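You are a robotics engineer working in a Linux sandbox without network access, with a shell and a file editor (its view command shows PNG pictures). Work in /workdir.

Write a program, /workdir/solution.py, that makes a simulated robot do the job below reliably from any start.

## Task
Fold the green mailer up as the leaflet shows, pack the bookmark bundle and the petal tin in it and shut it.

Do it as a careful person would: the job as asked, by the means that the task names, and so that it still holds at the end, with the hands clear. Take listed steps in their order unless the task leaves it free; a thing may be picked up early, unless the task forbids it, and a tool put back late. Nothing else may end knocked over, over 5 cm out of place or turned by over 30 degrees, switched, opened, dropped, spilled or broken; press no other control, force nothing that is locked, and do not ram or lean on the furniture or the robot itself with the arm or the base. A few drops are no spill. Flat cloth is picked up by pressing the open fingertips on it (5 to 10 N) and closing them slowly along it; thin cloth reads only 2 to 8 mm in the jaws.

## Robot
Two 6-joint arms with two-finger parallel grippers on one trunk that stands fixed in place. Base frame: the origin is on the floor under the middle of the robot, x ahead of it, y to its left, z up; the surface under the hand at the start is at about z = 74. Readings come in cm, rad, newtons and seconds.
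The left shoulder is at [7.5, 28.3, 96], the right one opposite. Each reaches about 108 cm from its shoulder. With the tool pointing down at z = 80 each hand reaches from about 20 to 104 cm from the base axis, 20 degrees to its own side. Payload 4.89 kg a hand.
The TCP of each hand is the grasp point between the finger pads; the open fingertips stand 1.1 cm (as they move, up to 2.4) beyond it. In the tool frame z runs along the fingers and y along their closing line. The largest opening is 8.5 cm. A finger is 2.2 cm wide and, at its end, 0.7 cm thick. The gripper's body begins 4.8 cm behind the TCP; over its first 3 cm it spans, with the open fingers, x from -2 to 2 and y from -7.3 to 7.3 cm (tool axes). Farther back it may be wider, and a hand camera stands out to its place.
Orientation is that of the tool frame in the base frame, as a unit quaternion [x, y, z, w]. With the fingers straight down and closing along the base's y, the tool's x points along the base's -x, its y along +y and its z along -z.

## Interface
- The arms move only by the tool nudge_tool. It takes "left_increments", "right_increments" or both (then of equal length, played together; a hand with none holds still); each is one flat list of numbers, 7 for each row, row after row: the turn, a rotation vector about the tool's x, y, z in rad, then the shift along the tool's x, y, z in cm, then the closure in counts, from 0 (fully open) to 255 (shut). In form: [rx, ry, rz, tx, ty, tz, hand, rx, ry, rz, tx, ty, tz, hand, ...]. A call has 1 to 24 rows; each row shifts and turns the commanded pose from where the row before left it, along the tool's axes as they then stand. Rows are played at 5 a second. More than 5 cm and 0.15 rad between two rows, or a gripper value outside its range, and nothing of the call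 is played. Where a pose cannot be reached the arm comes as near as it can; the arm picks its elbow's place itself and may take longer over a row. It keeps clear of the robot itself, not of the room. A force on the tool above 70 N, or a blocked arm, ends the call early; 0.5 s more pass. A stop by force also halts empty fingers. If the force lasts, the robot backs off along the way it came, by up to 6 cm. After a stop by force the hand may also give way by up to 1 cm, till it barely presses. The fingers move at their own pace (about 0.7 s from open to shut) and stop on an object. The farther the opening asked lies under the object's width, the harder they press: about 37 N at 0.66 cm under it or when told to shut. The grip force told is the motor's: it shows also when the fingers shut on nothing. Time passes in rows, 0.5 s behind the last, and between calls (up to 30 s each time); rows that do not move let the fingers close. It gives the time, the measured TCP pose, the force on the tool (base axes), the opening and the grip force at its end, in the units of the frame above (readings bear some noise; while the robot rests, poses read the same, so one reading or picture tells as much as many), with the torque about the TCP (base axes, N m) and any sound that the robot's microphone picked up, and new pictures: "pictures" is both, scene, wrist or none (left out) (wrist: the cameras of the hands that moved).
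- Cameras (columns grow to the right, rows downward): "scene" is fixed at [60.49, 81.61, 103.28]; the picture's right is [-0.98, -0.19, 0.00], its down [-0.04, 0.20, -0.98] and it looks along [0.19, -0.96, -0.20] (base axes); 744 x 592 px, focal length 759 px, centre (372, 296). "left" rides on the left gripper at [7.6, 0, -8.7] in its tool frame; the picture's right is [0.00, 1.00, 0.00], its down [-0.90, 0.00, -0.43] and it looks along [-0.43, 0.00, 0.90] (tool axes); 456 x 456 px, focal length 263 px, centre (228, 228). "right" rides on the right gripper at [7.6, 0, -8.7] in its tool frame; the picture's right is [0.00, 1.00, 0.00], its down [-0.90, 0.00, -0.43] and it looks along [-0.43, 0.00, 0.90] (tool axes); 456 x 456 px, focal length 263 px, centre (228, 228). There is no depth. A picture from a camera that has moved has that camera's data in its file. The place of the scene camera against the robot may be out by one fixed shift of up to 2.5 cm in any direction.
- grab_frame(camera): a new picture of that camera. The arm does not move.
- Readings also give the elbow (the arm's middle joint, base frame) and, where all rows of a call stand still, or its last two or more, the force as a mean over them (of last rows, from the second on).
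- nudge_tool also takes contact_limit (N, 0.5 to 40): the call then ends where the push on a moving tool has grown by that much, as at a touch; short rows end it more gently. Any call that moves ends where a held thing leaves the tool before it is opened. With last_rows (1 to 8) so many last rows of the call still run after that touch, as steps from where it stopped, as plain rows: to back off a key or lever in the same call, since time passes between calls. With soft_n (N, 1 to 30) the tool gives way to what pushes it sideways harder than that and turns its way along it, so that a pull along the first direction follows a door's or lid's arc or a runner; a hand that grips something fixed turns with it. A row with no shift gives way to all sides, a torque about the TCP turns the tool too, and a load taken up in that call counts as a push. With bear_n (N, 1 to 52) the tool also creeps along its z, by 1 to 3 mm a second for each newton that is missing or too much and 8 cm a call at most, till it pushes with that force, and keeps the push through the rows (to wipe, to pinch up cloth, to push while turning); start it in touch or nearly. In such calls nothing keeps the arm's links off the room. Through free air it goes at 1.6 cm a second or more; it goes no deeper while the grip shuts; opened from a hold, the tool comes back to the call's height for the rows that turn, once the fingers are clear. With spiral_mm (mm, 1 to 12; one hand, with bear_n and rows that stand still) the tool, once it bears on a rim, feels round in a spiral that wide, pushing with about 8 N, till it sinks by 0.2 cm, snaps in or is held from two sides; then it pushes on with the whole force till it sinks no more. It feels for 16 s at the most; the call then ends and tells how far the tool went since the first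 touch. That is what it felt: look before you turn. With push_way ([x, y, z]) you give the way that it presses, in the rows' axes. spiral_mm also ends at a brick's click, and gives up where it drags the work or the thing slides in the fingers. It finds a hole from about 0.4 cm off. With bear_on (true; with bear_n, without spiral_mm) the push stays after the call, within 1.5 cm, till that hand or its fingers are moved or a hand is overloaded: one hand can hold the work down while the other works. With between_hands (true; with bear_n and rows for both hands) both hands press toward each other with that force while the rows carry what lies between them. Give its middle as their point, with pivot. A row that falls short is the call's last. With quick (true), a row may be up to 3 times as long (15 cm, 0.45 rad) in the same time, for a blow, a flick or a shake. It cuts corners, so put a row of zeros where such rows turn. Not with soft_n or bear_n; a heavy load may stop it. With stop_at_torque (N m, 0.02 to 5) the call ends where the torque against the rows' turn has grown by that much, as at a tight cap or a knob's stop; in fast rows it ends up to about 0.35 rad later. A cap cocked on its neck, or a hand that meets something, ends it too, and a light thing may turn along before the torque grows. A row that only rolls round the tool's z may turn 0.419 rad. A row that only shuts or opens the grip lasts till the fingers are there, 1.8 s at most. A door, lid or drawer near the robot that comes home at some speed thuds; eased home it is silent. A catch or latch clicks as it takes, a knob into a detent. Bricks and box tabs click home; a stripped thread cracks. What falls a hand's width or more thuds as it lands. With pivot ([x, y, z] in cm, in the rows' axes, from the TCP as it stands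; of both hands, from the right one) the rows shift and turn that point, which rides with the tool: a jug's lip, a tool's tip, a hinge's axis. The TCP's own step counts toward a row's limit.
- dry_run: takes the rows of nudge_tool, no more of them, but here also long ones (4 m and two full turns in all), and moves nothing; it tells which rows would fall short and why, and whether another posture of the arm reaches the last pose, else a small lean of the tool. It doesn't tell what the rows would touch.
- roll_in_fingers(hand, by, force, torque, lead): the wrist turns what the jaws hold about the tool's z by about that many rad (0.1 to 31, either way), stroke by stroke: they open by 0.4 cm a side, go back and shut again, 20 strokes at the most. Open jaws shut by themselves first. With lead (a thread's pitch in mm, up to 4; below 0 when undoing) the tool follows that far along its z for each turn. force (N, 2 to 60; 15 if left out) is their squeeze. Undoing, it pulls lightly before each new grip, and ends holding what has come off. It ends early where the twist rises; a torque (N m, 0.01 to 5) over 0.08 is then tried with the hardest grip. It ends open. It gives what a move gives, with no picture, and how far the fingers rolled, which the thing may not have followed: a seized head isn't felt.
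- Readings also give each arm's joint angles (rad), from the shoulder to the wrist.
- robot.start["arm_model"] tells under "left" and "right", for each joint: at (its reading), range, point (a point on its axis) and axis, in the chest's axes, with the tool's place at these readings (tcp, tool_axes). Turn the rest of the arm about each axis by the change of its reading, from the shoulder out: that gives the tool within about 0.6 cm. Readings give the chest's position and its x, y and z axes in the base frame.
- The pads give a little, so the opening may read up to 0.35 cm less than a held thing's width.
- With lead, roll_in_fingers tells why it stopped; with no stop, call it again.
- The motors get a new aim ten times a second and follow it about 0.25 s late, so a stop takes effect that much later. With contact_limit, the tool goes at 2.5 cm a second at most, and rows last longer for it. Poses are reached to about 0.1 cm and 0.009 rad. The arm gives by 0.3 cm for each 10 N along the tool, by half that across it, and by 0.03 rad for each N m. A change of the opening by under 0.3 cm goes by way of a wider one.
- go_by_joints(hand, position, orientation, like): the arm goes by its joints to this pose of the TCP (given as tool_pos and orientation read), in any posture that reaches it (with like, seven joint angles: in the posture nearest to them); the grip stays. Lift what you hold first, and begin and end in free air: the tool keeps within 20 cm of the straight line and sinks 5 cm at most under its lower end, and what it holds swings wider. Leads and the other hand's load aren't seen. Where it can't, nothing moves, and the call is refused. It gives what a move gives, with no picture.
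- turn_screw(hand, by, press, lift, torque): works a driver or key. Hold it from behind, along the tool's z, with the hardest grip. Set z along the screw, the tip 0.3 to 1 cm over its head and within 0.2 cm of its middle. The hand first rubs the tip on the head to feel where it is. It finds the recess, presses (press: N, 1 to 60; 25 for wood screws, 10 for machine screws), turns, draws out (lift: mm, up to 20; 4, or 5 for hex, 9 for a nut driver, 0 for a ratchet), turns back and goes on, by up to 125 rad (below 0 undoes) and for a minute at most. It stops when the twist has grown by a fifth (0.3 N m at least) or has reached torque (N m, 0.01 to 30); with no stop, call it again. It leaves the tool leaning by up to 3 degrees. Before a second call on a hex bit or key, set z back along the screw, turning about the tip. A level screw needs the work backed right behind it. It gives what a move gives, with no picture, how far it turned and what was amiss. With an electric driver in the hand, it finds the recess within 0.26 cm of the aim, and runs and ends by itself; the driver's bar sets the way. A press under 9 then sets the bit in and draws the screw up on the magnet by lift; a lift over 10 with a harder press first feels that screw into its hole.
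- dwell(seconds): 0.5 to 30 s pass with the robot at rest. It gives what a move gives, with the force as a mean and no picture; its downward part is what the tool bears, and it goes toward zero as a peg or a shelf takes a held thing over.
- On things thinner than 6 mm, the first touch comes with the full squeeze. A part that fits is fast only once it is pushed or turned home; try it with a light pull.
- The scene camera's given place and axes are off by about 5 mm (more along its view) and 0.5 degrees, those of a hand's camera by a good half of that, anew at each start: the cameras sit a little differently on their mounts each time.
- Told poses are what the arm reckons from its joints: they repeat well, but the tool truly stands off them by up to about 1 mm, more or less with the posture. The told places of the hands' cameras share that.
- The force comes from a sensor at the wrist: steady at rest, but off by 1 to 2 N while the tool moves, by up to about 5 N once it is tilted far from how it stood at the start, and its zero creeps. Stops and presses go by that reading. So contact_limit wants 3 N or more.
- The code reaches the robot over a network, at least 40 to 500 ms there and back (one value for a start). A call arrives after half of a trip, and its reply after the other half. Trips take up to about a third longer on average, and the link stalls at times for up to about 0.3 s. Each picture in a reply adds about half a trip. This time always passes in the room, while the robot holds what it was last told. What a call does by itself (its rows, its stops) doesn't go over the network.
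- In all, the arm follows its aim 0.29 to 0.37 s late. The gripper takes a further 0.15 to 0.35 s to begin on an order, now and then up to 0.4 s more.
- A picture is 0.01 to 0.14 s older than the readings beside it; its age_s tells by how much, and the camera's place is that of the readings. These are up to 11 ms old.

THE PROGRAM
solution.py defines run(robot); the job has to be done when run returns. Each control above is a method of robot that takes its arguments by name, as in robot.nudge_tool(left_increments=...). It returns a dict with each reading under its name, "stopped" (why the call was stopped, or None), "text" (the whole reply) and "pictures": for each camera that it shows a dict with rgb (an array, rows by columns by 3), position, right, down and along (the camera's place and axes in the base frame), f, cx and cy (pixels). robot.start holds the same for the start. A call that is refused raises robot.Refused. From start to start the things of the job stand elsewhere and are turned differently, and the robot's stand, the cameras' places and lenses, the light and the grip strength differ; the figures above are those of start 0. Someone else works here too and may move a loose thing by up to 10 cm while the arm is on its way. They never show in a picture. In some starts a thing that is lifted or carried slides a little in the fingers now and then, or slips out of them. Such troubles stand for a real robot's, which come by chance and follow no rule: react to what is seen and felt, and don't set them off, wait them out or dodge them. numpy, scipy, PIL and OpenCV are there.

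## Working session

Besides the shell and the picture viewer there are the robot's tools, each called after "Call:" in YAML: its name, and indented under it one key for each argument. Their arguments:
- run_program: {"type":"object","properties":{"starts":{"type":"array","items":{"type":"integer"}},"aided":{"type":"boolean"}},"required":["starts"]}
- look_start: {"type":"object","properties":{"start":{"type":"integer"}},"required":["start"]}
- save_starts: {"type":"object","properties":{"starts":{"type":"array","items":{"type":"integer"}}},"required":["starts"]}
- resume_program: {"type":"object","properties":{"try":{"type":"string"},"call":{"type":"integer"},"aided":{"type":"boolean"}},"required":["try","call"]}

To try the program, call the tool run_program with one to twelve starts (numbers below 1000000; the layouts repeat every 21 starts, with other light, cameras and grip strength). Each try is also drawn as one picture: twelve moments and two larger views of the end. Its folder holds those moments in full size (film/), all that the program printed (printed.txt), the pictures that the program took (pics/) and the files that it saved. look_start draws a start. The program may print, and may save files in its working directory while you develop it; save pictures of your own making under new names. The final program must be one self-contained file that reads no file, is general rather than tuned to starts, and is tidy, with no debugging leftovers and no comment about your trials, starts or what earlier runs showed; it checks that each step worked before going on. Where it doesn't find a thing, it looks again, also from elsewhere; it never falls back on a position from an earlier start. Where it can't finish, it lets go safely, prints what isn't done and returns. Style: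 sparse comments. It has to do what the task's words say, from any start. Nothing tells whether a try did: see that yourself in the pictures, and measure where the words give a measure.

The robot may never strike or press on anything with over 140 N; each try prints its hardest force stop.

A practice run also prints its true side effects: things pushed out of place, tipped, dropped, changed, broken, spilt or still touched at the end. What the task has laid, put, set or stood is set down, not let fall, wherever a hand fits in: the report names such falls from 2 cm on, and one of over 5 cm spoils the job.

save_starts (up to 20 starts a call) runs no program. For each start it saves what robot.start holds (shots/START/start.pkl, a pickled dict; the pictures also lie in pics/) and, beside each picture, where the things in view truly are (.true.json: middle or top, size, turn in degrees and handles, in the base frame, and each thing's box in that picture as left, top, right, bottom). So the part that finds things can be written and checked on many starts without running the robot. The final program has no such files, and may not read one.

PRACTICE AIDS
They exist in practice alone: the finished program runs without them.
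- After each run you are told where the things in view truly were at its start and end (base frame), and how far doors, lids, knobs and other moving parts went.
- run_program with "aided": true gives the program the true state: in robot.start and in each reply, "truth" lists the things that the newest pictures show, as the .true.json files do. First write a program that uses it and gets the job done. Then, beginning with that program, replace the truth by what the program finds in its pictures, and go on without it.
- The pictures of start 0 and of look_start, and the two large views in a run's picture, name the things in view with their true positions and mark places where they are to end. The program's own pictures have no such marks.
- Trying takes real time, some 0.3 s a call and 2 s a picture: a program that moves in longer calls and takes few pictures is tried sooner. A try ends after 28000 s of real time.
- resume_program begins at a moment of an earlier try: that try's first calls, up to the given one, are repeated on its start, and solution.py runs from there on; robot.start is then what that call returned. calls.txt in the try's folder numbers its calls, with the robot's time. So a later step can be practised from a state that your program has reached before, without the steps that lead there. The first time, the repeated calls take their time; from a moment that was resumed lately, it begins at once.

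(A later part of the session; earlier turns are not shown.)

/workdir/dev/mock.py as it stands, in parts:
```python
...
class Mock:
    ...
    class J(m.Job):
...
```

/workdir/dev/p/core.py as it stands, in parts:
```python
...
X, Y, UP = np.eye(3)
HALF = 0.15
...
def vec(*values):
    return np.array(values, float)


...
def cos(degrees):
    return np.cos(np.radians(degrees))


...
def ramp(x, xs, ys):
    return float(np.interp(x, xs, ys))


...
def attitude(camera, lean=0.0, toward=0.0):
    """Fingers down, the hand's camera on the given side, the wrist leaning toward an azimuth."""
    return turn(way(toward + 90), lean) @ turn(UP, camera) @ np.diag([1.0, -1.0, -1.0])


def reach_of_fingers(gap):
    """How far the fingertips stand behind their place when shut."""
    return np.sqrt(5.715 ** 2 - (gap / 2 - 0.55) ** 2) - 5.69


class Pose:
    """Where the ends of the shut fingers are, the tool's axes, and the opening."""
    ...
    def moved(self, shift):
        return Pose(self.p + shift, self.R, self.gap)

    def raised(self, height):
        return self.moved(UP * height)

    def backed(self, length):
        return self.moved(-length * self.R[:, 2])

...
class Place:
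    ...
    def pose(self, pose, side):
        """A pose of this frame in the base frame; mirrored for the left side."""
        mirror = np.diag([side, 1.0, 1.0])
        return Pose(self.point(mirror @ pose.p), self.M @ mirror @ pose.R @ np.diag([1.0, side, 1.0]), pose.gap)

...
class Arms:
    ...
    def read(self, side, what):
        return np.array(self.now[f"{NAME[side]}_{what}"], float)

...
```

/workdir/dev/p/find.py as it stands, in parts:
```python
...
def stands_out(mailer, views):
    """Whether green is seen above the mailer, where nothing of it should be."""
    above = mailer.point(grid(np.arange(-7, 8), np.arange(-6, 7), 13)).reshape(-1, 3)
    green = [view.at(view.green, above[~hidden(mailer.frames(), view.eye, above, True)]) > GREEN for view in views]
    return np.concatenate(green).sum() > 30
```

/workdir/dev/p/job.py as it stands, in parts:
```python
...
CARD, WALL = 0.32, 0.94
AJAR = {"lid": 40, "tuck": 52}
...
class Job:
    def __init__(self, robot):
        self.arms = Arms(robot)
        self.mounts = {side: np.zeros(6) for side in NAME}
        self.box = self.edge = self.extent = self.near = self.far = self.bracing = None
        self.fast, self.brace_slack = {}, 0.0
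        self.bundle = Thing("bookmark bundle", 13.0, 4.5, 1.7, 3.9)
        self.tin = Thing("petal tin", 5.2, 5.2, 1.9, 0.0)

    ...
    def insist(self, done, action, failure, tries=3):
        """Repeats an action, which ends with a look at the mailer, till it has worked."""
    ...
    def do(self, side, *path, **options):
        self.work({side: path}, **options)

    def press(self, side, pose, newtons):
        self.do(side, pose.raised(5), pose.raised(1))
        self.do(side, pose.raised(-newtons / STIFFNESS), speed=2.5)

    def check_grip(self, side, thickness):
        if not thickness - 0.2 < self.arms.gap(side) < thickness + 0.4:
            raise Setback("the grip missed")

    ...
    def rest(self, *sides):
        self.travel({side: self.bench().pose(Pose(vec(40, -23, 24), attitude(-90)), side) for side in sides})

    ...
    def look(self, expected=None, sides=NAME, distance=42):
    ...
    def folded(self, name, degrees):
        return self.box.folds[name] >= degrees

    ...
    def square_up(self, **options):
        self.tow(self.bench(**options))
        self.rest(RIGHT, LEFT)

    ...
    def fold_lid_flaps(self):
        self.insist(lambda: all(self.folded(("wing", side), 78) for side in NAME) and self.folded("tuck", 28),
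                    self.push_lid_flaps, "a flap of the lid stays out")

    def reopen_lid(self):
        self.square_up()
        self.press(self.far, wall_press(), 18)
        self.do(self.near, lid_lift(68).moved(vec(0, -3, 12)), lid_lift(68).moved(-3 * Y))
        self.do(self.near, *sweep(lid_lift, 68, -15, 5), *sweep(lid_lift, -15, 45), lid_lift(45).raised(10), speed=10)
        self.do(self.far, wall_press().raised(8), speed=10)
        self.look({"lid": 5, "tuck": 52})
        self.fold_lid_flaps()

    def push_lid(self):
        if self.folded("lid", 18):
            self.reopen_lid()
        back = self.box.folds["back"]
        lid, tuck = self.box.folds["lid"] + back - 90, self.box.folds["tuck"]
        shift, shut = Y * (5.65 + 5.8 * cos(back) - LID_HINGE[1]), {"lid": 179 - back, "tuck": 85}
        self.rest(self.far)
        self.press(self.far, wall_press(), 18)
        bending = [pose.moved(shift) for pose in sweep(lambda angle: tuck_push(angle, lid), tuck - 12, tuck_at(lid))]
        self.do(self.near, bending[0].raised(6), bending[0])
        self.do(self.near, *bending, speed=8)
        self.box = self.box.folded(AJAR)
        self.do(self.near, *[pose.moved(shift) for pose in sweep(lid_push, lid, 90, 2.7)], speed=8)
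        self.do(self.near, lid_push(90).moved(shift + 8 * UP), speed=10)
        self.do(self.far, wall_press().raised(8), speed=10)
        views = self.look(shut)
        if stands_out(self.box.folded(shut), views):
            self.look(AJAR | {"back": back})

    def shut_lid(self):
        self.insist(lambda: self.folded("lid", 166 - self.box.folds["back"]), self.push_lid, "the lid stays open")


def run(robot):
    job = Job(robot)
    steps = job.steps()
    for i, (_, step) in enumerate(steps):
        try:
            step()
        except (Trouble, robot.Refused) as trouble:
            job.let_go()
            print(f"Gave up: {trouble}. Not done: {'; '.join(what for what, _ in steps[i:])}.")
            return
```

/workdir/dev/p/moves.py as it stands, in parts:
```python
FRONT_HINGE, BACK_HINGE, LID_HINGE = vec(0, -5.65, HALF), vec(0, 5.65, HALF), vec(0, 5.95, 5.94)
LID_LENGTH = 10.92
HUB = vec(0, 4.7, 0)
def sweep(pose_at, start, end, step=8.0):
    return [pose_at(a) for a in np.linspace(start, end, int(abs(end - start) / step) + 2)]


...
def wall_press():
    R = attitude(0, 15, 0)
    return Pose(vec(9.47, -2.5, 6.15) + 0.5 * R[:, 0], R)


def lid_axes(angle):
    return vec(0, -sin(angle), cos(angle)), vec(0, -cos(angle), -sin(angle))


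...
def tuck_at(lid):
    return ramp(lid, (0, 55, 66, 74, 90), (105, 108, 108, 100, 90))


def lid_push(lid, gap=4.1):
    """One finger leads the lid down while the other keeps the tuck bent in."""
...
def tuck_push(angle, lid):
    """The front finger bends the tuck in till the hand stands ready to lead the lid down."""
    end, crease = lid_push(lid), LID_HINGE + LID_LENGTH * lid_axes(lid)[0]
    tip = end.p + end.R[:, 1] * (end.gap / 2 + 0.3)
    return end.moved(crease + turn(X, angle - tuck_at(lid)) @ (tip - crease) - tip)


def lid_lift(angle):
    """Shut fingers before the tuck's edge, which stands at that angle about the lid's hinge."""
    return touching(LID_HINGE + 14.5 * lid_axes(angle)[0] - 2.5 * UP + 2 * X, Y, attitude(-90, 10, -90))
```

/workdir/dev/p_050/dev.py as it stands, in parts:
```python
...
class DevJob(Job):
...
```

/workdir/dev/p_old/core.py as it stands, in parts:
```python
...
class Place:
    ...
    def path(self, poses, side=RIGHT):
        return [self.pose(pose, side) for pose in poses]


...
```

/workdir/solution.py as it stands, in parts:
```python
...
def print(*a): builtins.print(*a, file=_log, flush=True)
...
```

Call:
resume_program:
  try: "051_start46"
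  call: 249
  aided: true

```text
start 46: the program ran to its end; ended at 880 s after 117 calls; force stops 0; side effects: none; picture: runs/052_start46/film.png
truly, at the start (base frame, cm): green mailer middle [71.0, -3.9, 74.1], turned -75.0 degrees; bookmark bundle middle [91.1, 27.3, 74.8], turned -129.0 degrees; green mailer inside top [71.4, -3.8, 74.3], turned -75.0 degrees; petal tin middle [95.1, -18.8, 74.9], turned -4.0 degrees; green mailer right front ear middle [65.9, -17.2, 74.1], turned to -0.0 degrees (shut 90.0, open 0.0); green mailer right wall top middle [75.0, -18.9, 74.1], turned to 0.0 degrees (shut 90.0, open 0.0); green mailer right outer wall middle [74.2, -15.8, 74.1], turned to -0.0 degrees (shut 90.0, open 0.0); green mailer right inner wall middle [75.9, -21.9, 74.1], turned to 0.0 degrees (shut 90.0, open 0.0); green mailer front wall middle [62.7, -6.2, 74.1], turned to 0.0 degrees (shut 90.0, open 0.0); green mailer left inner wall middle [66.1, 14.1, 74.1], turned to 0.0 degrees (shut 90.0, open 0.0); green mailer left wall top middle [66.9, 11.0, 74.1], turned to 0.0 degrees (shut 90.0, open 0.0); green mailer left front ear middle [59.8, 4.9, 74.1], turned to -0.0 degrees (shut 90.0, open 0.0); green mailer left outer wall middle [67.7, 7.9, 74.1], turned to -0.0 degrees (shut 90.0, open 0.0); green mailer right back ear middle [82.1, -12.8, 74.1], turned to 0.0 degrees (shut 90.0, open 0.0); green mailer left back ear middle [76.1, 9.3, 74.1], turned to 0.0 degrees (shut 90.0, open 0.0); green mailer back wall middle [79.2, -1.7, 74.1], turned to -0.0 degrees (shut 90.0, open 0.0)
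truly, at the end (base frame, cm): green mailer middle [70.1, 6.7, 74.1], turned -91.0 degrees; bookmark bundle middle [70.4, 6.8, 75.1], turned 88.0 degrees; green mailer inside top [70.5, 6.7, 74.3], turned -91.0 degrees; petal tin middle [70.2, 6.6, 76.9], turned -9.0 degrees; green mailer tuck flap middle [65.8, 6.8, 88.1], turned to 38.1 degrees (shut 90.0, open 0.0); green mailer right lid wing middle [70.4, -1.5, 82.4], turned to 88.6 degrees (shut 90.0, open 0.0); green mailer left lid wing middle [70.8, 14.9, 82.4], turned to 88.8 degrees (shut 90.0, open 0.0); green mailer lid middle [72.1, 6.7, 83.9], turned to 47.4 degrees (shut 90.0, open 0.0); green mailer right wall top middle [69.9, -2.3, 80.0], turned to 90.5 degrees (shut 90.0, open 0.0); green mailer left wall top middle [70.3, 15.7, 79.9], turned to 91.6 degrees (shut 90.0, open 0.0); green mailer right front ear middle [66.4, -2.2, 77.1], turned to 89.4 degrees (shut 90.0, open 0.0); green mailer left front ear middle [66.9, 15.8, 77.1], turned to 89.4 degrees (shut 90.0, open 0.0); green mailer right outer wall middle [69.8, -2.6, 77.1], turned to 89.5 degrees (shut 90.0, open 0.0); green mailer right inner wall middle [69.9, -1.9, 77.1], turned to 88.8 degrees (shut 90.0, open 0.0); green mailer left outer wall middle [70.3, 16.1, 77.1], turned to 89.5 degrees (shut 90.0, open 0.0); green mailer left inner wall middle [70.3, 15.4, 77.1], turned to 87.7 degrees (shut 90.0, open 0.0)
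truly, parts that move: green mailer right front ear turns from 90 (shut) to 0 (open) degrees: -0 at the start, -1 to 163.8 on the way, 89.4 at the end; green mailer right wall top turns from 90 (shut) to 0 (open) degrees: 0 at the start, 0 to 98 on the way, 90.5 at the end; green mailer right outer wall turns from 90 (shut) to 0 (open) degrees: -0 at the start, -0 to 90.4 on the way, 89.5 at the end; green mailer right inner wall turns from 90 (shut) to 0 (open) degrees: 0 at the start, 0 to 108.3 on the way, 88.8 at the end; green mailer front wall turns from 90 (shut) to 0 (open) degrees: 0 at the start, 0 to 134.8 on the way, 84.8 at the end; green mailer left inner wall turns from 90 (shut) to 0 (open) degrees: 0 at the start, 0 to 110.6 on the way, 87.7 at the end; green mailer left wall top turns from 90 (shut) to 0 (open) degrees: 0 at the start, 0 to 98.1 on the way, 91.6 at the end; green mailer left front ear turns from 90 (shut) to 0 (open) degrees: -0 at the start, -1 to 163.6 on the way, 89.4 at the end
```

```bash
cd /workdir; dev/logs 052
```

```text
== 052_start46
#252 648s _re M 69.9 6.7 -92 L=48 T=43 B=87 | err 0.21 0.00 0.1 L+36 T+41 Rw-55
#252 648s stands_out True
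#255 655s _re M 69.9 6.7 -92 L=48 T=43 B=87 | err 0.18 0.02 0.1 Rw+5
#258 668s reopen_lid 2 r* F[-1 0 0] l F[1 1 -1] M 69.9 6.7 -92 F=85 B=87 L=48 T=43
#260 670s reopen_lid 2 r* F[-1 -4 16] l F[0 0 0] M 69.9 6.7 -92 F=85 B=87 L=48 T=43
#262 674s reopen_lid 3 r F[0 -3 16] l* F[1 0 0] M 69.9 6.7 -92 F=85 B=87 L=48 T=43
#265 682s reopen_lid 4 r F[-1 -3 15] l* F[1 0 0] M 69.9 6.7 -92 F=85 B=87 T=34
#267 684s reopen_lid 5 r* F[-1 0 0] l F[1 0 0] M 69.9 6.7 -92 F=85 B=87 T=34
#270 686s reopen_lid M 69.9 6.7 -92 T=34 B=86 | err 0.17 -0.01 0.3 L-5 Rw+3 B+5
#273 699s push_lid 7 r* F[-1 0 0] l F[1 -1 1] M 69.9 6.7 -92 F=85 B=87 T=34
#275 701s push_lid 7 r* F[-1 -5 17] l F[1 0 1] M 69.9 6.7 -92 F=85 B=87 T=34
#277 704s push_lid 9 r F[0 -5 16] l* F[0 0 1] g4.16 M 69.9 6.7 -92 F=85 B=87 T=34
#279 708s push_lid 10 r F[0 -3 16] l* F[1 0 2] g4.16 M 69.9 6.7 -92 F=85 B=87 L=24 T=43
#282 718s push_lid 12 r F[-1 -2 16] l* F[1 -1 7] g4.16 M 69.9 6.7 -92 F=85 L=89 T=29 B=87
#284 720s push_lid 13 r F[0 -3 15] l* F[1 0 -1] g4.08 M 69.9 6.7 -92 F=85 B=87 L=50 T=37
#286 722s push_lid 14 r* F[-1 1 0] l F[1 1 0] g4.08 M 69.9 6.7 -92 F=85 L=50 T=37 B=86
#289 724s push_lid M 69.9 6.7 -92 F=85 L=50 T=37 B=86 | err -0.12 0.10 0.2 L+41 T+45 Rw+3 B+4
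#292 730s push_lid M 69.9 6.7 -92 F=85 L=50 T=37 B=86 | err 0.17 0.09 0.1 Rw+4 B+3
#295 742s reopen_lid 2 r* F[-1 0 0] l F[1 0 0] M 69.9 6.7 -92 F=85 B=87 L=50 T=37
#297 743s reopen_lid 2 r* F[-1 -4 15] l F[1 0 0] M 69.9 6.7 -92 F=85 B=87 L=50 T=37
#299 747s reopen_lid 3 r F[0 -4 17] l* F[2 0 0] M 70.0 6.7 -92 F=85 B=87 L=50 T=37
#302 756s reopen_lid 4 r F[-1 -3 16] l* F[1 0 0] M 70.0 6.7 -92 F=85 B=87 T=34
#304 757s reopen_lid 5 r* F[-2 0 -1] l F[1 0 0] M 70.0 6.7 -92 F=85 B=87 T=34
#307 760s reopen_lid M 70.0 6.7 -92 T=34 B=86 | err 0.17 0.00 0.3 L-5 B+5
#310 773s push_lid 7 r* F[-2 0 0] l F[1 0 1] M 70.0 6.7 -92 F=85 B=87 T=34
#312 775s push_lid 7 r* F[0 -3 16] l F[0 0 1] M 70.0 6.7 -92 F=85 B=87 T=34
#314 778s push_lid 9 r F[0 -4 17] l* F[1 1 0] g4.08 M 70.0 6.7 -92 F=85 B=87 T=34
#316 781s push_lid 10 r F[-1 -3 17] l* F[1 0 2] g4.08 M 70.0 6.7 -92 F=85 B=87 L=24 T=43
#319 790s push_lid 12 r F[-1 -3 16] l* F[1 1 6] g4.11 M 70.0 6.7 -92 F=85 L=88 T=32 B=87
#321 792s push_lid 13 r F[-1 -2 16] l* F[1 1 -1] g4.08 M 70.0 6.7 -92 F=85 B=87 L=49 T=37
#323 794s push_lid 14 r* F[-1 1 0] l F[1 0 -1] g4.08 M 70.0 6.7 -92 F=85 L=49 T=38 B=86
#326 796s push_lid M 70.0 6.7 -92 L=47 T=38 B=87 | err -0.18 0.04 0.5 L+43 T+45 Rw-16 B+3
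#329 805s push_lid M 70.0 6.7 -92 F=85 L=47 T=38 B=87 | err 0.18 0.07 0.3 L-6 T+7 Rw+4 B+4
#332 819s reopen_lid 2 r* F[-1 1 0] l F[1 0 -1] M 70.0 6.7 -92 F=85 B=87 L=47 T=38
#334 820s reopen_lid 2 r* F[0 -3 16] l F[1 0 -1] M 70.0 6.7 -92 F=85 B=87 L=47 T=38
#336 824s reopen_lid 3 r F[-1 -3 17] l* F[1 0 0] M 70.0 6.7 -92 F=85 B=87 L=47 T=38
#339 833s reopen_lid 4 r F[-1 -2 16] l* F[1 1 0] M 70.0 6.7 -92 F=85 B=87 T=34
#341 835s reopen_lid 5 r* F[-2 1 -1] l F[1 0 -1] M 70.0 6.7 -92 F=85 B=87 T=34
#344 837s reopen_lid M 70.0 6.7 -92 T=34 B=86 | err 0.14 0.07 0.4 L-5 B+6
#347 850s push_lid 7 r* F[-1 0 0] l F[1 -1 1] M 70.0 6.7 -92 F=85 B=87 T=34
#349 851s push_lid 7 r* F[0 -5 18] l F[1 -1 1] M 70.0 6.7 -92 F=85 B=87 T=34
#351 855s push_lid 9 r F[0 -4 19] l* F[1 1 0] g4.11 M 70.1 6.7 -92 F=85 B=87 T=34
#353 858s push_lid 10 r F[0 -3 19] l* F[1 1 1] g4.16 M 70.1 6.7 -91 F=85 B=87 L=24 T=43
#356 867s push_lid 12 r F[-1 -3 18] l* F[1 0 6] g4.21 M 70.1 6.7 -91 F=85 L=88 T=31 B=87
#358 869s push_lid 13 r F[0 -3 18] l* F[0 1 -1] g4.16 M 70.1 6.7 -91 F=85 B=87 L=49 T=37
#360 870s push_lid 14 r* F[-1 0 -1] l F[1 1 0] g4.16 M 70.1 6.7 -91 F=85 L=49 T=38 B=87
#363 873s push_lid M 70.1 6.7 -91 L=47 T=38 B=87 | err 0.14 0.04 -0.5 L+45 T+44 B+3
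#366 880s push_lid M 70.1 6.7 -91 L=47 T=38 B=87 | err 0.13 0.03 -0.6 L-6 T+7 Rw+3 B+5
#366 880s TROUBLE Trouble('the lid stays open') insist:868 < shut_lid:1411 < _re:1540 < <lambda>:1541 < run:1530
```

```bash
cd /workdir; python3 - <<'E'
p='dev/p/job.py'; s=open(p).read()
old=s[s.index("    def reopen_lid(self):"):s.index("def run(robot):")]
new='''    def reopen_lid(self):
        self.square_up()
        self.press(self.far, wall_press(), 18)
        self.do(self.near, lid_lift(68).moved(vec(0, -3, 12)), lid_lift(68).moved(-3 * Y))
        self.do(self.near, *sweep(lid_lift, 68, -15, 5), *sweep(lid_lift, -15, 45), lid_lift(45).raised(10), speed=10)
        self.do(self.far, wall_press().raised(8), speed=10)
        self.look({"lid": 0, "tuck": self.box.folds["tuck"] - 6})
        self.fold_lid_flaps()

    def push_lid(self):
        if self.folded("lid", 15):
            self.reopen_lid()
        back, limp, self.lid_creased = self.box.folds["back"], self.lid_creased, True
        lid, tuck = self.box.folds["lid"] + back - 90, self.box.folds["tuck"]
        shift, shut = Y * (5.65 + 5.8 * cos(back) - LID_HINGE[1]), {"lid": 179 - back, "tuck": 85}
        bending = [pose.moved(shift) for pose in sweep(lambda angle: tuck_push(angle, lid), tuck - 12, tuck_at(lid))]
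        self.rest(self.far)
        if limp:  # Once creased, the lid would give way instead of the tuck.
            self.do(self.far, wing_grip(lid, 2.8).backed(9))
            self.do(self.far, wing_grip(lid, 2.8), wing_grip(lid, 0), speed=10)
            self.check_grip(self.far, CARD)
        else:
            self.press(self.far, wall_press(), 18)
        self.do(self.near, bending[0].raised(6), bending[0])
        self.do(self.near, *bending, speed=8)
        if limp:
            self.do(self.far, *[wing_grip(lid, 2.8)] * 2, wing_grip(lid, 2.8).backed(8), speed=10)
            self.press(self.far, wall_press(), 18)
        self.box = self.box.folded(AJAR)
        self.do(self.near, *[pose.moved(shift) for pose in sweep(lid_push, lid, 90, 2.7)], speed=8)
        self.do(self.near, lid_push(90).moved(shift + 8 * UP), speed=10)
        self.do(self.far, wall_press().raised(8), speed=10)
        views = self.look(shut)
        if stands_out(self.box.folded(shut), views):
            self.look(AJAR | {"back": back})

    def shut_lid(self):
        self.insist(lambda: self.folded("lid", 166 - self.box.folds["back"]), self.push_lid, "the lid stays open")


'''
s=s.replace(old,new).replace("self.fast, self.brace_slack = {}, 0.0","self.fast, self.brace_slack, self.lid_creased = {}, 0.0, False")
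open(p,'w').write(s)
p='dev/p/moves.py'; s=open(p).read()
s+='''

def wing_grip(lid, gap):
    along, inward = lid_axes(lid)
    return Pose(LID_HINGE + 8.2 * X + 6.2 * along + 2.2 * inward, attitude(-90, 65, -90), gap)
'''
open(p,'w').write(s)
E
cat > tmp/x2.py <<'E'
def _re(s):
    s.lid_creased = True
    back = 87; s.box = s.box.folded({"back": back}); shut = {"lid": 179 - back, "tuck": 85}
    s.look(AJAR | {"back": back})
    s.push_lid()
DevJob.steps = lambda s: [None] * 11 + [('x', lambda: _re(s))]
E
cd dev; sed -n 1,200p mock.py | cut -c1-220 | head -120
```

```text
"""offline robot: follows the rows by IK, tells reach, wrist and clearance"""
import numpy as np, pickle, sys, importlib.util
from scipy.spatial.transform import Rotation as Rot
S=pickle.load(open('/workdir/shots/4/start.pkl','rb'))
def fk(h,q):
    m=S['arm_model'][h]; R=np.eye(3); t=np.zeros(3); J=[]
    for i in range(7):
        if i==2: continue
        ax=np.array(m['axis'][i]); ax=ax/np.linalg.norm(ax); pt=np.array(m['point'][i])
        J.append((R@ax,R@pt+t)); Ri=Rot.from_rotvec(ax*(q[len(J)-1]-m['at'][i])).as_matrix()
        t=t+R@(pt-Ri@pt); R=R@Ri
    p=R@np.array(m['tcp'])+t
    Jm=np.array([np.r_[np.cross(a,p-o),a*20] for a,o in J]).T
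    return p+[0,0,96],R@np.array(m['tool_axes']).T,Jm,[o+[0,0,96] for a,o in J]
def ik(h,q,p,R):
    rg=np.array([r for i,r in enumerate(S['arm_model'][h]['range']) if i!=2])
    for _ in range(25):
        pp,RR,J,_=fk(h,q); e=np.r_[p-pp,20*Rot.from_matrix(R@RR.T).as_rotvec()]
        if np.linalg.norm(e)<.01: break
        d=np.linalg.solve(J.T@J+.5*np.eye(6),J.T@e); q=np.clip(q+d/max(1,np.abs(d).max()/.3),rg[:,0],rg[:,1])
    return q,np.linalg.norm(e)
def wrist_low(h,q):
    p,R,J,O=fk(h,q); return min(O[3][2],(p-24.2*R[:,2])[2])-74
def arm_y(h,q):
    p,R,J,O=fk(h,q); m=S['arm_model'][h]; a=J[3:,1]/20; a2=J[3:,4]/20
    def cyl(c,ax,l,r): return c[1]-l*abs(ax[1])-r*np.sqrt(max(0,1-ax[1]**2))
    return min(cyl(O[3],a,5.5,4.2),cyl(O[2],a,6.5,5.8),cyl(O[4],a2,5.5,4.0),cyl(p-24.2*R[:,2],R[:,2],5.5,4.0))
def boxpts(x,y,s,d=.7):
    g=[np.linspace(a,b,max(2,int((b-a)/d)+2)) for a,b in (x,y,s)]
    P=np.stack(np.meshgrid(*g,indexing='ij'),-1); m=np.ones(P.shape[:3],bool); m[1:-1,1:-1,1:-1]=False
    return P[m]
def handpts(gap):
    """points (x,y,s behind the shut tip); second result: which are the fingertips"""
    s0=5.69-np.sqrt(5.715**2-(gap/2-.55)**2); g=gap/2; out=[]
    for sg in (-1,1):
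        out+=[boxpts((-1.1,1.1),(g,g+.65),(s0,s0+3.7),.4)*[1,sg,1],boxpts((-1.1,1.1),(g+.65,g+1.25),(s0+.65,s0+3.7),.4)*[1,sg,1]]
        k=6.1+1.2*min(1,gap/6)
        for t in np.linspace(0,1,8):
            y=g+2.6+t*(k-g-2.6); s=s0+4.6+t*4.1
            out.append(boxpts((-1.35-.35*t,1.35+.35*t),(y-1.5,y),(s-.4,s+.4))*[1,sg,1])
        out.append(boxpts((-1.7,1.7),(1,k),(s0+8.7,11.5),1)*[1,sg,1])
    a=np.linspace(0,6.28,24)
    for s in np.arange(9,31,1.): out.append(np.c_[np.cos(a),np.sin(a),0*a]*(3.75 if s>=12 else 2)+[0,0,s])
    out+=[boxpts((6.2,9.3),(-1.6,1.6),(10.8,14.2),1),boxpts((-5.8,-3.3),(-2,2),(10.3,14.3),1)]
    P=np.vstack(out); return P,P[:,2]<s0+2
def world(tcp,R,gap):
    P,tip=handpts(gap); return tcp+(P*[1,1,-1]+[0,0,2.4])@R.T,tip
from scipy.spatial import cKDTree
import os
DBG=[int(v) for v in os.environ.get("DBG","").split()]
class Mock:
    class Refused(Exception): pass
    def __init__(s,box):
        s.box=box; s.q={h:np.array([v for i,v in enumerate(S['arm_model'][h]['at']) if i!=2]) for h in('left','right')}
        s.P={h:fk(h,s.q[h])[:2] for h in s.q}; s.g={h:8.53 for h in s.q}; s.n=0; s.t=0; s.start=s.reply(); s.start['arm_model']=S['arm_model']; s.job=None; s.hold=0; s.trav={}
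    def reply(s):
        r={'stopped':None,'text':'','time_s':s.t,'pictures':{},'truth':[dict(name='green mailer',centre=[s.box[0],s.box[1],74.1],yaw=s.box[2],tilt=0)]}
        for h in s.q: r.update({h+'_tool_pos':s.P[h][0],h+'_orientation':Rot.from_matrix(s.P[h][1]).as_quat(),h+'_wrist_force':np.zeros(3),h+'_finger_gap':s.g[h]})
        return r
    def grab_frame(s,**k): s.n+=1; return s.reply()
    def dwell(s,**k): s.n+=1; return s.reply()
    def nudge_tool(s,**k):
        s.n+=1; rows={h:np.reshape(k[h+'_increments'],(-1,7)) for h in s.q if h+'_increments' in k}; n=len(next(iter(rows.values()))); s.t+=n/5+.7
        hh=lo=s5=wz=cd=wy=lf=q3=99; err=q6=0
        f=sys._getframe(1); names=[]
        while f:
            if f.f_code.co_filename.endswith('solution.py'): names.append((f.f_code.co_name,f.f_lineno-f.f_code.co_firstlineno))
            f=f.f_back
        trav=any(a=='travel' for a,b in names); watch=[h for h in rows if trav or s.trav.get(h)]
        for h in rows: s.trav[h]=trav
        for i in range(n):
            for h in rows:
                r=rows[h][i]; assert np.linalg.norm(r[:3])<=.15 and np.linalg.norm(r[3:6])<=5,r
                p,R=s.P[h]; s.P[h]=(p+R@r[3:6],R@Rot.from_rotvec(r[:3]).as_matrix()); s.g[h]=max(8.53*(1-r[6]/255),s.hold)
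                s.q[h],e=ik(h,s.q[h],*s.P[h]); err=max(err,e); s5=min(s5,abs(np.sin(s.q[h][4]))); q6=max(q6,abs(s.q[h][5])); q3=min(q3,s.q[h][2]); wz=min(wz,wrist_low(h,s.q[h]))
            E=s.job.edge if s.job else None; turned=E and abs(E.yaw+90)>5
            if 'right' in rows and not turned: wy=min(wy,arm_y('right',s.q['right']))
            if 'right' in rows and turned: wy=min(wy,-10-max(E.local(o)[0] for o in fk('right',s.q['right'])[3])+0)
            if s.n in DBG: print(s.n,i,round(arm_y('right',s.q['right']),1),[(h,np.degrees(s.q[h]).round(),s.P[h][0].round(1)) for h in rows])
            W={h:world(*s.P[h],s.g[h]) for h in s.q}
            hh=min(hh,cKDTree(W['left'][0][::3]).query(W['right'][0][::3],distance_upper_bound=8)[0].min())
            for h in rows if E else ():
                L=E.local(W[h][0]); lf=min(lf,np.maximum.reduce([np.abs(L[:,0])-23,(44+.5*L[:,2]-L[:,1])*.9,L[:,2]-32]).min())
            for h in rows: lo=min(lo,W[h][0][~W[h][1],2].min()-74)
            if s.job and s.job.box:
                for h in watch:
                    for name,(R,t) in s.job.box.frames().items():
                        L=(W[h][0]-t)@R; cd=min(cd,np.hypot(np.maximum(s.m.PANELS[name].outside(L),0),L[:,2]-.15).min())
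        bad=[t for t,c in (('WALL %.1f'%wy,wy<float(os.environ.get('WALL',-56.5))),('IK %.1f'%err,err>.1),('elbow %.0f'%np.degrees(q3),q3<.45),('leaflet %.1f'%lf,lf<3),('hands %.1f'%hh,hh<3),('low %.1f'%lo,lo<.8),('card 
        if bad and not getattr(s,'quiet',0): print('  call',s.n,'<'.join('%s:%d'%x for x in names if x[0] not in('g','play','move','work','do','run','<lambda>','insist')),'+'.join(h[0] for h in rows),*bad)
        return s.reply()
EDGE={2:65,10:64.5,12:64.5,16:65}
def go(layout,until=99,first=0):
    import json
    sp=importlib.util.spec_from_file_location('sol','/workdir/solution.py'); m=importlib.util.module_from_spec(sp); sp.loader.exec_module(m)
    T={x['name']:x for x in json.load(open(f'/workdir/shots/{layout}/pics/000_scene.true.json'))['things']}
    for k in('left','right'): T.update({x['name']:x for x in json.load(open(f'/workdir/shots/{layout}/pics/000_{k}.true.json'))['things']})
    r=Mock([0,0,0]); r.m=m
    class J(m.Job):
        def views(s,poses): s.travel(poses); r.t+=.5*len(poses); return []
        def survey(s):
            sv=s.survey_views(); next(sv)
            if os.environ.get('SURVEY'): list(sv)
            t=T['green mailer']; s.box=m.Mailer(*t['centre'][:2],t['yaw'])
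            s.edge=m.Place(EDGE.get(layout,59.5),0,-90) if layout!=7 else m.Place(42.4,-42.1,-134.8); s.extent=((-50,68) if layout in(3,6,8,10,12,13,15,16,20) else (-60,58)) if layout!=7 else(-70,33)
            if os.environ.get('SHORT'): s.extent=(-50,68)
            for k in ('BD','BY'):
                if k in os.environ: setattr(m,k,float(os.environ[k]))
            if 'BX' in os.environ: m.BETWEEN_ARMS[0]=float(os.environ['BX'])
            s.share_out_work()
            for th in(s.bundle,s.tin): th.place=m.Place(*T[th.name]['centre'][:2],T[th.name]['yaw'])
        def look_at_blank(s): s.views_of_box(m.NAME,50); r.quiet or print('   blank',s.box.o[:2].round(),round(s.box.yaw))
        def check_grip(s,*a): pass
        def pick(s,thing): r.hold=thing.width; return m.Job.pick(s,thing)
        def carry(s,thing,*a): p=thing.place.o[:2].round(); m.Job.carry(s,thing,*a); r.hold=0; r.quiet or print('   carry',thing.name,p,thing.place.o[:2].round())
        def draw_near(s,*a): r.quiet or print('   draw',a[1:]); m.Job.draw_near(s,*a)
    m.fit=m.measure=lambda b,*a,**k:b
    m.confirmed=lambda *a,**k:True
    m.find_thing=lambda th,v,z=74:th.place if z==74 else j.box
    j=J(r); r.job=j
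```

```bash
cd /workdir/dev; sed -n 120,200p mock.py | cut -c1-220; python3 - <<'E'
s=open('mock.py').read()
s=s.replace("    j=J(r); r.job=j","    it=iter([True,False]); m.stands_out=lambda *a:next(it)\n    j=J(r); r.job=j")
open('mock.py','w').write(s)
E
./mk final; python3 mock.py 0 99 0 7 2 | grep -E 'lid|layout|==' | head -30
```

```text
    j=J(r); r.job=j
    try:
        for i,(w,f) in enumerate(j.steps()[:until]):
            r.quiet=i<first; f()
    except m.Trouble as t: print('TROUBLE',w,t)
    print('layout',layout,'calls',r.n,'time %.0f'%r.t)
if __name__=='__main__':
    import os; os.chdir('/workdir/tmp')
    for l in sys.argv[3:]: go(int(l),int(sys.argv[2]),int(sys.argv[1]))
  call 14 slide_blank:16<bring_blank:6 l+r card 1.3
  call 192 push_wing:4<push_lid_flaps:4<fold_lid_flaps:1 r card 1.9
  call 210 press:1<push_lid:13<shut_lid:1 r card 1.2
  call 212 push_lid:14<shut_lid:1 l card 0.8
  call 221 press:1<reopen_lid:2<push_lid:2<shut_lid:1 r card 0.4
  call 231 push_lid:14<shut_lid:1 l card 0.8
layout 0 calls 240 time 637
  call 19 slide_blank:16<bring_blank:6 l+r card 1.3
  call 210 push_wing:4<push_lid_flaps:4<fold_lid_flaps:1 l card 1.9
  call 228 press:1<push_lid:13<shut_lid:1 l card 1.2
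  call 230 push_lid:14<shut_lid:1 r card 0.8
  call 239 press:1<reopen_lid:2<push_lid:2<shut_lid:1 l card 0.4
  call 249 push_lid:14<shut_lid:1 r card 0.8
layout 7 calls 258 time 713
  call 19 slide_blank:16<bring_blank:6 l+r card 1.3
  call 26 slide_blank:16<bring_blank:6 l+r card 1.3
  call 33 slide_blank:16<bring_blank:6 l+r card 1.3
  call 216 push_wing:4<push_lid_flaps:4<fold_lid_flaps:1 r card 1.9
  call 234 press:1<push_lid:13<shut_lid:1 r card 1.2
  call 236 push_lid:14<shut_lid:1 l card 0.8
  call 245 press:1<reopen_lid:2<push_lid:2<shut_lid:1 r card 0.4
  call 255 push_lid:14<shut_lid:1 l card 0.8
layout 2 calls 264 time 700
```

```bash
cd /workdir/dev; EXTRA=tmp/x2.py ./mk "snap=('push_lid',)" 051_start46 11
```

```text
resume 051_start46 249
```

Call:
resume_program:
  try: "051_start46"
  call: 249
  aided: true

```text
start 46: the program ran to its end; ended at 732 s after 41 calls; force stops 0; side effects: none; picture: runs/053_start46/film.png
truly, at the start (base frame, cm): green mailer middle [71.0, -3.9, 74.1], turned -75.0 degrees; bookmark bundle middle [91.1, 27.3, 74.8], turned -129.0 degrees; green mailer inside top [71.4, -3.8, 74.3], turned -75.0 degrees; petal tin middle [95.1, -18.8, 74.9], turned -4.0 degrees; green mailer right front ear middle [65.9, -17.2, 74.1], turned to -0.0 degrees (shut 90.0, open 0.0); green mailer right wall top middle [75.0, -18.9, 74.1], turned to 0.0 degrees (shut 90.0, open 0.0); green mailer right outer wall middle [74.2, -15.8, 74.1], turned to -0.0 degrees (shut 90.0, open 0.0); green mailer right inner wall middle [75.9, -21.9, 74.1], turned to 0.0 degrees (shut 90.0, open 0.0); green mailer front wall middle [62.7, -6.2, 74.1], turned to 0.0 degrees (shut 90.0, open 0.0); green mailer left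 inner wall middle [66.1, 14.1, 74.1], turned to 0.0 degrees (shut 90.0, open 0.0); green mailer left wall top middle [66.9, 11.0, 74.1], turned to 0.0 degrees (shut 90.0, open 0.0); green mailer left front ear middle [59.8, 4.9, 74.1], turned to -0.0 degrees (shut 90.0, open 0.0); green mailer left outer wall middle [67.7, 7.9, 74.1], turned to -0.0 degrees (shut 90.0, open 0.0); green mailer right back ear middle [82.1, -12.8, 74.1], turned to 0.0 degrees (shut 90.0, open 0.0); green mailer left back ear middle [76.1, 9.3, 74.1], turned to 0.0 degrees (shut 90.0, open 0.0); green mailer back wall middle [79.2, -1.7, 74.1], turned to -0.0 degrees (shut 90.0, open 0.0)
truly, at the end (base frame, cm): green mailer middle [72.7, 6.5, 74.1], turned -91.0 degrees; bookmark bundle middle [72.8, 6.6, 75.1], turned 89.0 degrees; petal tin middle [75.6, 6.4, 76.8], turned -7.0 degrees; green mailer tuck flap middle [68.4, 6.6, 88.0], turned to 39.0 degrees (shut 90.0, open 0.0); green mailer right lid wing middle [73.0, -1.8, 82.4], turned to 88.6 degrees (shut 90.0, open 0.0); green mailer left lid wing middle [73.4, 14.7, 82.4], turned to 88.8 degrees (shut 90.0, open 0.0); green mailer lid middle [74.8, 6.4, 83.8], turned to 48.3 degrees (shut 90.0, open 0.0); green mailer right wall top middle [72.5, -2.5, 80.0], turned to 90.4 degrees (shut 90.0, open 0.0); green mailer left wall top middle [72.9, 15.5, 79.9], turned to 91.6 degrees (shut 90.0, open 0.0); green mailer right front ear middle [69.1, -2.4, 77.1], turned to 89.4 degrees (shut 90.0, open 0.0); green mailer left front ear middle [69.5, 15.6, 77.1], turned to 89.4 degrees (shut 90.0, open 0.0); green mailer right outer wall middle [72.5, -2.9, 77.1], turned to 89.5 degrees (shut 90.0, open 0.0); green mailer right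 inner wall middle [72.5, -2.2, 77.1], turned to 88.9 degrees (shut 90.0, open 0.0); green mailer left outer wall middle [72.9, 15.8, 77.1], turned to 89.5 degrees (shut 90.0, open 0.0); green mailer left inner wall middle [72.9, 15.1, 77.1], turned to 87.7 degrees (shut 90.0, open 0.0); green mailer front wall middle [66.8, 6.6, 77.0], turned to 84.9 degrees (shut 90.0, open 0.0)
truly, parts that move: green mailer right front ear turns from 90 (shut) to 0 (open) degrees: -0 at the start, -0 to 89.8 on the way, 89.4 at the end; green mailer right wall top turns from 90 (shut) to 0 (open) degrees: 0 at the start, 0 to 90.4 on the way, 90.4 at the end; green mailer right outer wall turns from 90 (shut) to 0 (open) degrees: -0 at the start, -0 to 90.3 on the way, 89.5 at the end; green mailer right inner wall turns from 90 (shut) to 0 (open) degrees: 0 at the start, 0 to 89 on the way, 88.9 at the end; green mailer front wall turns from 90 (shut) to 0 (open) degrees: 0 at the start, 0 to 85 on the way, 84.9 at the end; green mailer left inner wall turns from 90 (shut) to 0 (open) degrees: 0 at the start, 0 to 87.7 on the way, 87.7 at the end; green mailer left wall top turns from 90 (shut) to 0 (open) degrees: 0 at the start, 0 to 91.7 on the way, 91.6 at the end; green mailer left front ear turns from 90 (shut) to 0 (open) degrees: -0 at the start, -0 to 89.4 on the way, 89.4 at the end
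```

```bash
cd /workdir; dev/logs 053
```

```text
== 053_start46
#252 648s _re M 69.9 6.7 -92 F=85 L=48 T=43 B=87 | err 0.18 -0.03 0.2 L-11 T+13 B+7
#262 679s reopen_lid M 69.9 6.7 -92 T=34 B=86 | err 0.16 0.03 0.2 L-7 Rw+3 B+6
#265 690s push_lid 9 r* F[-3 -1 1] g2.81 l F[1 -1 1] M 69.9 6.7 -92 F=85 B=87 T=34
#267 693s push_lid 10 r* F[-3 0 1] g0.29 l F[1 -1 1] M 69.9 6.6 -92 F=85 B=87 T=34
#269 697s push_lid 14 r F[-3 0 1] g0.29 l* F[0 0 0] g4.08 M 69.9 6.6 -92 F=85 B=87 T=34
#271 700s push_lid 15 r F[-4 1 0] g0.29 l* F[0 -1 10] g4.21 M 69.8 6.6 -91 F=85 B=87 T=95
#273 702s push_lid 17 r* F[-3 0 0] g2.81 l F[1 0 3] g4.11 M 70.1 6.6 1.7 -91 t17 | F=85 L=26 T=85
#275 708s push_lid 18 r* F[-1 -1 2] l F[1 -1 6] g4.11 M 71.7 6.4 0.6 -91 t6 | F=85 B=86 L=19 T=82
#277 710s push_lid 18 r* F[-1 -4 16] l F[2 -1 1] g4.11 M 72.6 6.5 -91 F=85 B=86 L=18 T=79
#280 719s push_lid 20 r F[0 -2 16] l* F[1 1 7] g4.16 M 72.7 6.5 -91 F=85 L=90 T=23 B=87
#282 720s push_lid 21 r F[0 -2 15] l* F[1 0 0] g4.08 M 72.7 6.5 -91 F=85 B=87 L=48 T=39
#284 722s push_lid 22 r* F[-2 1 -1] l F[1 0 0] g4.08 M 72.7 6.5 -91 F=85 L=48 T=39 B=86
#287 725s push_lid M 72.7 6.5 -91 L=48 T=39 B=86 | err -0.12 0.02 -0.3 L+43 T+46 Rw+3 B+8
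#290 731s push_lid M 72.7 6.5 -91 F=85 L=48 T=39 B=86 | err 0.16 0.02 -0.4 L-6 T+7 Rw+3 B+5
```

```bash
cd /workdir; python3 - <<'E'
p='dev/p/job.py'; s=open(p).read()
old=s[s.index("    def reopen_lid(self):"):s.index("def run(robot):")]
new='''    def push_lid(self):
        back, tuck = self.box.folds["back"], self.box.folds["tuck"]
        lid = self.box.folds["lid"] + back - 90
        shift, shut = Y * (5.65 + 5.8 * cos(back) - LID_HINGE[1]), {"lid": 179 - back, "tuck": 85}
        if lid < 18:
            bending = sweep(lambda angle: tuck_push(angle, lid), tuck - 12, tuck_at(lid))
        else:  # A lid that has sprung back from being shut would give way to that push.
            lid, start = 52, tuck_drag(35, 52).moved(-0.7 * Y)
            bending = [start.raised(5), start, *sweep(lambda angle: tuck_drag(angle, lid), 35, tuck_at(lid), 6)]
            bending += [lid_push(lid, gap) for gap in (5.5, 5.0, 4.5)]
        bending, closing = ([pose.moved(shift) for pose in path] for path in (bending, sweep(lid_push, lid, 90, 2.7)))
        self.rest(self.far)
        self.press(self.far, wall_press(), 18)
        self.do(self.near, bending[0].raised(6), bending[0])
        self.do(self.near, *bending, speed=8)
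        self.box = self.box.folded(AJAR)
        self.do(self.near, *closing, speed=8)
        self.do(self.near, closing[-1].raised(8), speed=10)
        self.do(self.far, wall_press().raised(8), speed=10)
        views = self.look(shut)
        if stands_out(self.box.folded(shut), views):
            self.look(AJAR | {"back": back})

    def shut_lid(self):
        self.insist(lambda: self.folded("lid", 166 - self.box.folds["back"]), self.push_lid, "the lid stays open")


'''
s=s.replace(old,new).replace("self.fast, self.brace_slack, self.lid_creased = {}, 0.0, False","self.fast, self.brace_slack = {}, 0.0")
open(p,'w').write(s)
p='dev/p/moves.py'; s=open(p).read()
s=s[:s.index("\n\ndef lid_lift")]
s+='''

def tuck_drag(tuck, lid):
    """One finger stays on the lid while the pad of the other drags the tuck in by its edge."""
    (along, inward), R = lid_axes(lid), attitude(0, ramp(tuck, (35, 75, 108), (-7, 9, 20)), -90)
    front = LID_HINGE + 2 * X + LID_LENGTH * along + TUCK_LENGTH * lid_axes(lid + tuck)[0] + 1.3 * R[:, 2]
    gap = ((front - LID_HINGE) @ inward + HALF) / (R[:, 1] @ inward)
    return Pose(front - R[:, 1] * gap / 2 - R[:, 2] * reach_of_fingers(gap), R, gap)
'''
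open(p,'w').write(s)
p='dev/p/core.py'; s=open(p).read()
print('LID_LENGTH = 10.92' in s, 'LID_LENGTH = 10.92' in open('dev/p/moves.py').read())
p='dev/p/moves.py'; s=open(p).read().replace("LID_LENGTH = 10.92","LID_LENGTH, TUCK_LENGTH = 10.92, 5.13"); open(p,'w').write(s)
E
cat > tmp/x2.py <<'E'
def _fine(s, side, *path, **o):
    if len(path) > 6:
        for i in range(0, len(path), 3): Job.do(s, side, *path[i:i + 3], **o)
    else: Job.do(s, side, *path, **o)
_fine.__code__ = _fine.__code__.replace(co_name='do')
DevJob.do = _fine
def _re(s):
    back = 87; s.box = s.box.folded({"back": back})
    s.look(AJAR | {"back": back})
    s.push_lid()
DevJob.steps = lambda s: [None] * 11 + [('x', lambda: _re(s))]
E
cd dev; ./mk final; cd ..; python3 -c "
from solution import *
np.set_printoptions(precision=2,suppress=True)
for t in (35,50,75,90,108): p=tuck_drag(t,52); print(t,p.p,round(p.gap,2), p.p+p.R[:,1]*p.gap/2+p.R[:,2]*reach_of_fingers(p.gap))
for g in (5.5,5,4.5,4.1): p=lid_push(52,g); print(g,p.p,p.p+p.R[:,1]*p.gap/2+p.R[:,2]*reach_of_fingers(p.gap))
"; cd dev;  EXTRA=tmp/x2.py ./mk "snap=('push_lid',)" 051_start46 11
```

```text
False True
35 [ 2.   -4.03  9.95] 8.17 [ 2.   -7.94 11.64]
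50 [ 2.   -3.47  8.89] 8.5 [ 2.  -7.7 10.3]
75 [ 2.   -2.31  7.74] 8.19 [ 2.   -6.55  8.29]
90 [ 2.   -1.51  7.29] 7.72 [ 2.   -5.5   7.36]
108 [ 2.   -0.55  7.1 ] 6.74 [ 2.   -3.97  6.62]
5.5 [ 2.   -1.69  8.86] [ 2.   -4.42  8.3 ]
5 [ 2.   -1.81  9.28] [ 2.   -4.26  8.72]
4.5 [ 2.   -1.92  9.69] [ 2.   -4.11  9.14]
4.1 [ 2.   -2.   10.02] [ 2.   -3.99  9.47]
resume 051_start46 249
```

Call:
resume_program:
  try: "051_start46"
  call: 249
  aided: true

```text
start 46: the program ran to its end; ended at 708 s after 48 calls; force stops 0; side effects: none; picture: runs/054_start46/film.png
truly, at the start (base frame, cm): green mailer middle [71.0, -3.9, 74.1], turned -75.0 degrees; bookmark bundle middle [91.1, 27.3, 74.8], turned -129.0 degrees; green mailer inside top [71.4, -3.8, 74.3], turned -75.0 degrees; petal tin middle [95.1, -18.8, 74.9], turned -4.0 degrees; green mailer right front ear middle [65.9, -17.2, 74.1], turned to -0.0 degrees (shut 90.0, open 0.0); green mailer right wall top middle [75.0, -18.9, 74.1], turned to 0.0 degrees (shut 90.0, open 0.0); green mailer right outer wall middle [74.2, -15.8, 74.1], turned to -0.0 degrees (shut 90.0, open 0.0); green mailer right inner wall middle [75.9, -21.9, 74.1], turned to 0.0 degrees (shut 90.0, open 0.0); green mailer front wall middle [62.7, -6.2, 74.1], turned to 0.0 degrees (shut 90.0, open 0.0); green mailer left inner wall middle [66.1, 14.1, 74.1], turned to 0.0 degrees (shut 90.0, open 0.0); green mailer left wall top middle [66.9, 11.0, 74.1], turned to 0.0 degrees (shut 90.0, open 0.0); green mailer left front ear middle [59.8, 4.9, 74.1], turned to -0.0 degrees (shut 90.0, open 0.0); green mailer left outer wall middle [67.7, 7.9, 74.1], turned to -0.0 degrees (shut 90.0, open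 0.0); green mailer right back ear middle [82.1, -12.8, 74.1], turned to 0.0 degrees (shut 90.0, open 0.0); green mailer left back ear middle [76.1, 9.3, 74.1], turned to 0.0 degrees (shut 90.0, open 0.0); green mailer back wall middle [79.2, -1.7, 74.1], turned to -0.0 degrees (shut 90.0, open 0.0)
truly, at the end (base frame, cm): green mailer middle [68.8, 7.3, 74.1], turned -84.0 degrees; bookmark bundle middle [69.0, 7.4, 75.1], turned 96.0 degrees; petal tin middle [68.9, 7.2, 76.9], turned -1.0 degrees; green mailer tuck flap middle [64.9, 6.9, 86.6], turned to 82.1 degrees (shut 90.0, open 0.0); green mailer left lid wing middle [68.2, 15.5, 82.6], turned to 88.7 degrees (shut 90.0, open 0.0); green mailer right lid wing middle [69.8, -0.9, 82.6], turned to 88.5 degrees (shut 90.0, open 0.0); green mailer lid middle [70.6, 7.4, 84.0], turned to 41.3 degrees (shut 90.0, open 0.0); green mailer left wall top middle [67.9, 16.2, 79.9], turned to 90.9 degrees (shut 90.0, open 0.0); green mailer right wall top middle [69.8, -1.7, 80.0], turned to 90.4 degrees (shut 90.0, open 0.0); green mailer right front ear middle [66.4, -2.0, 77.1], turned to 89.4 degrees (shut 90.0, open 0.0); green mailer left front ear middle [64.5, 15.9, 77.1], turned to 89.5 degrees (shut 90.0, open 0.0); green mailer left outer wall middle [67.9, 16.6, 77.1], turned to 89.5 degrees (shut 90.0, open 0.0); green mailer left inner wall middle [68.0, 15.9, 77.1], turned to 88.4 degrees (shut 90.0, open 0.0); green mailer right inner wall middle [69.7, -1.3, 77.1], turned to 88.9 degrees (shut 90.0, open 0.0); green mailer right outer wall middle [69.8, -2.0, 77.1], turned to 89.5 degrees (shut 90.0, open 0.0); green mailer front wall middle [63.0, 6.7, 77.0], turned to 85.0 degrees (shut 90.0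, open 0.0)
truly, parts that move: green mailer right front ear turns from 90 (shut) to 0 (open) degrees: -0 at the start, -0 to 90 on the way, 89.4 at the end; green mailer right wall top turns from 90 (shut) to 0 (open) degrees: 0 at the start, 0 to 90.4 on the way, 90.4 at the end; green mailer right outer wall turns from 90 (shut) to 0 (open) degrees: -0 at the start, -0 to 90.4 on the way, 89.5 at the end; green mailer right inner wall turns from 90 (shut) to 0 (open) degrees: 0 at the start, 0 to 89 on the way, 88.9 at the end; green mailer front wall turns from 90 (shut) to 0 (open) degrees: 0 at the start, 0 to 85 on the way, 85 at the end; green mailer left inner wall turns from 90 (shut) to 0 (open) degrees: 0 at the start, 0 to 88.4 on the way, 88.4 at the end; green mailer left wall top turns from 90 (shut) to 0 (open) degrees: 0 at the start, 0 to 91.7 on the way, 90.9 at the end; green mailer left front ear turns from 90 (shut) to 0 (open) degrees: -0 at the start, -0 to 89.5 on the way, 89.5 at the end
```

```bash
cd /workdir; dev/logs 054
```

```text
== 054_start46
#252 648s _re M 69.9 6.7 -92 F=85 L=48 T=43 B=87 | err -0.12 -0.03 0.1 Lw+9
#255 661s push_lid 12 r* F[-2 1 0] l F[1 -1 2] M 69.9 6.7 -92 F=85 B=87 L=48 T=43
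#257 663s push_lid 12 r* F[0 -4 18] l F[1 -1 1] M 69.9 6.7 -92 F=85 B=87 L=48 T=43
#259 666s push_lid 13 r F[0 -3 18] l* F[1 0 0] g8.19 M 69.9 6.7 -92 F=85 B=87 L=48 T=43
#261 668s push_lid 14 r F[-1 -3 18] l* F[1 0 1] g8.19 M 69.9 6.7 -92 F=85 L=55 T=43 B=86
#263 671s push_lid 14 r F[-1 -3 18] l* F[1 1 1] g8.53 M 69.9 6.7 -92 F=85 L=55 T=44 B=86
#265 674s push_lid 14 r F[-1 -3 18] l* F[0 0 2] g8.48 M 69.9 6.7 -92 F=85 L=54 T=52 B=86
#267 675s push_lid 14 r F[-1 -2 17] l* F[-1 -5 7] g8.09 M 69.9 6.7 -92 F=85 L=56 T=66 B=84
#269 677s push_lid 14 r F[-1 -1 16] l* F[1 -4 10] g7.36 M 69.9 6.7 -92 F=85 L=53 T=83 B=84
#271 678s push_lid 14 r F[1 -7 20] l* F[-2 12 3] g5.77 M 68.5 7.1 0.3 -85 t2 | F=85 B=91 L=33 T=111
#273 679s push_lid 14 r F[3 -8 18] l* F[-4 11 4] g5.20 M 68.0 7.3 0.5 -82 t3 | F=85 B=91 L=29 T=120
#275 681s push_lid 16 r F[2 -6 17] l* F[-1 0 3] g4.00 M 67.7 7.3 0.5 -80 t3 | F=85 B=91 L=44 T=142
 #276 NOTE stopped in row 3 (left hand): the held thing left the tool
#278 684s push_lid 16 r F[-2 -5 16] l* F[0 0 2] g4.03 M 68.1 7.2 -82 F=85 B=91 L=52 T=141
#280 688s push_lid 16 r F[-2 -4 17] l* F[1 1 6] g4.47 M 68.1 7.2 -82 F=85 B=91 L=55 T=142
#282 689s push_lid 16 r F[-2 -3 16] l* F[-4 -5 25] g4.55 M 68.1 7.2 -82 F=85 B=91 L=53 T=137
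#284 691s push_lid 16 r F[-2 -2 15] l* F[-4 -2 34] g4.89 M 68.2 7.1 -82 F=85 B=85 L=61 T=132
#286 692s push_lid 16 r F[-2 -1 15] l* F[-5 -2 38] g4.91 M 68.2 7.1 -82 F=85 B=85 L=62 T=131
 #287 NOTE stopped in row 4 (left hand): the held thing left the tool
#289 695s push_lid 17 r F[-2 -1 16] l* F[1 1 -1] g4.08 M 68.8 7.3 -84 F=85 B=91 L=41 T=82
#291 697s push_lid 18 r* F[-1 0 0] l F[1 0 0] g4.08 M 68.8 7.3 -84 F=85 L=41 T=82 B=90
#294 700s push_lid M 68.8 7.3 -84 F=85 L=41 T=82 B=90 | err 0.16 0.09 -0.8 L+48 T+3 Lw+9 B+3
#297 708s push_lid M 68.8 7.3 -84 F=85 L=41 T=82 B=90 | err -0.09 0.13 -0.4 Lw+10
```

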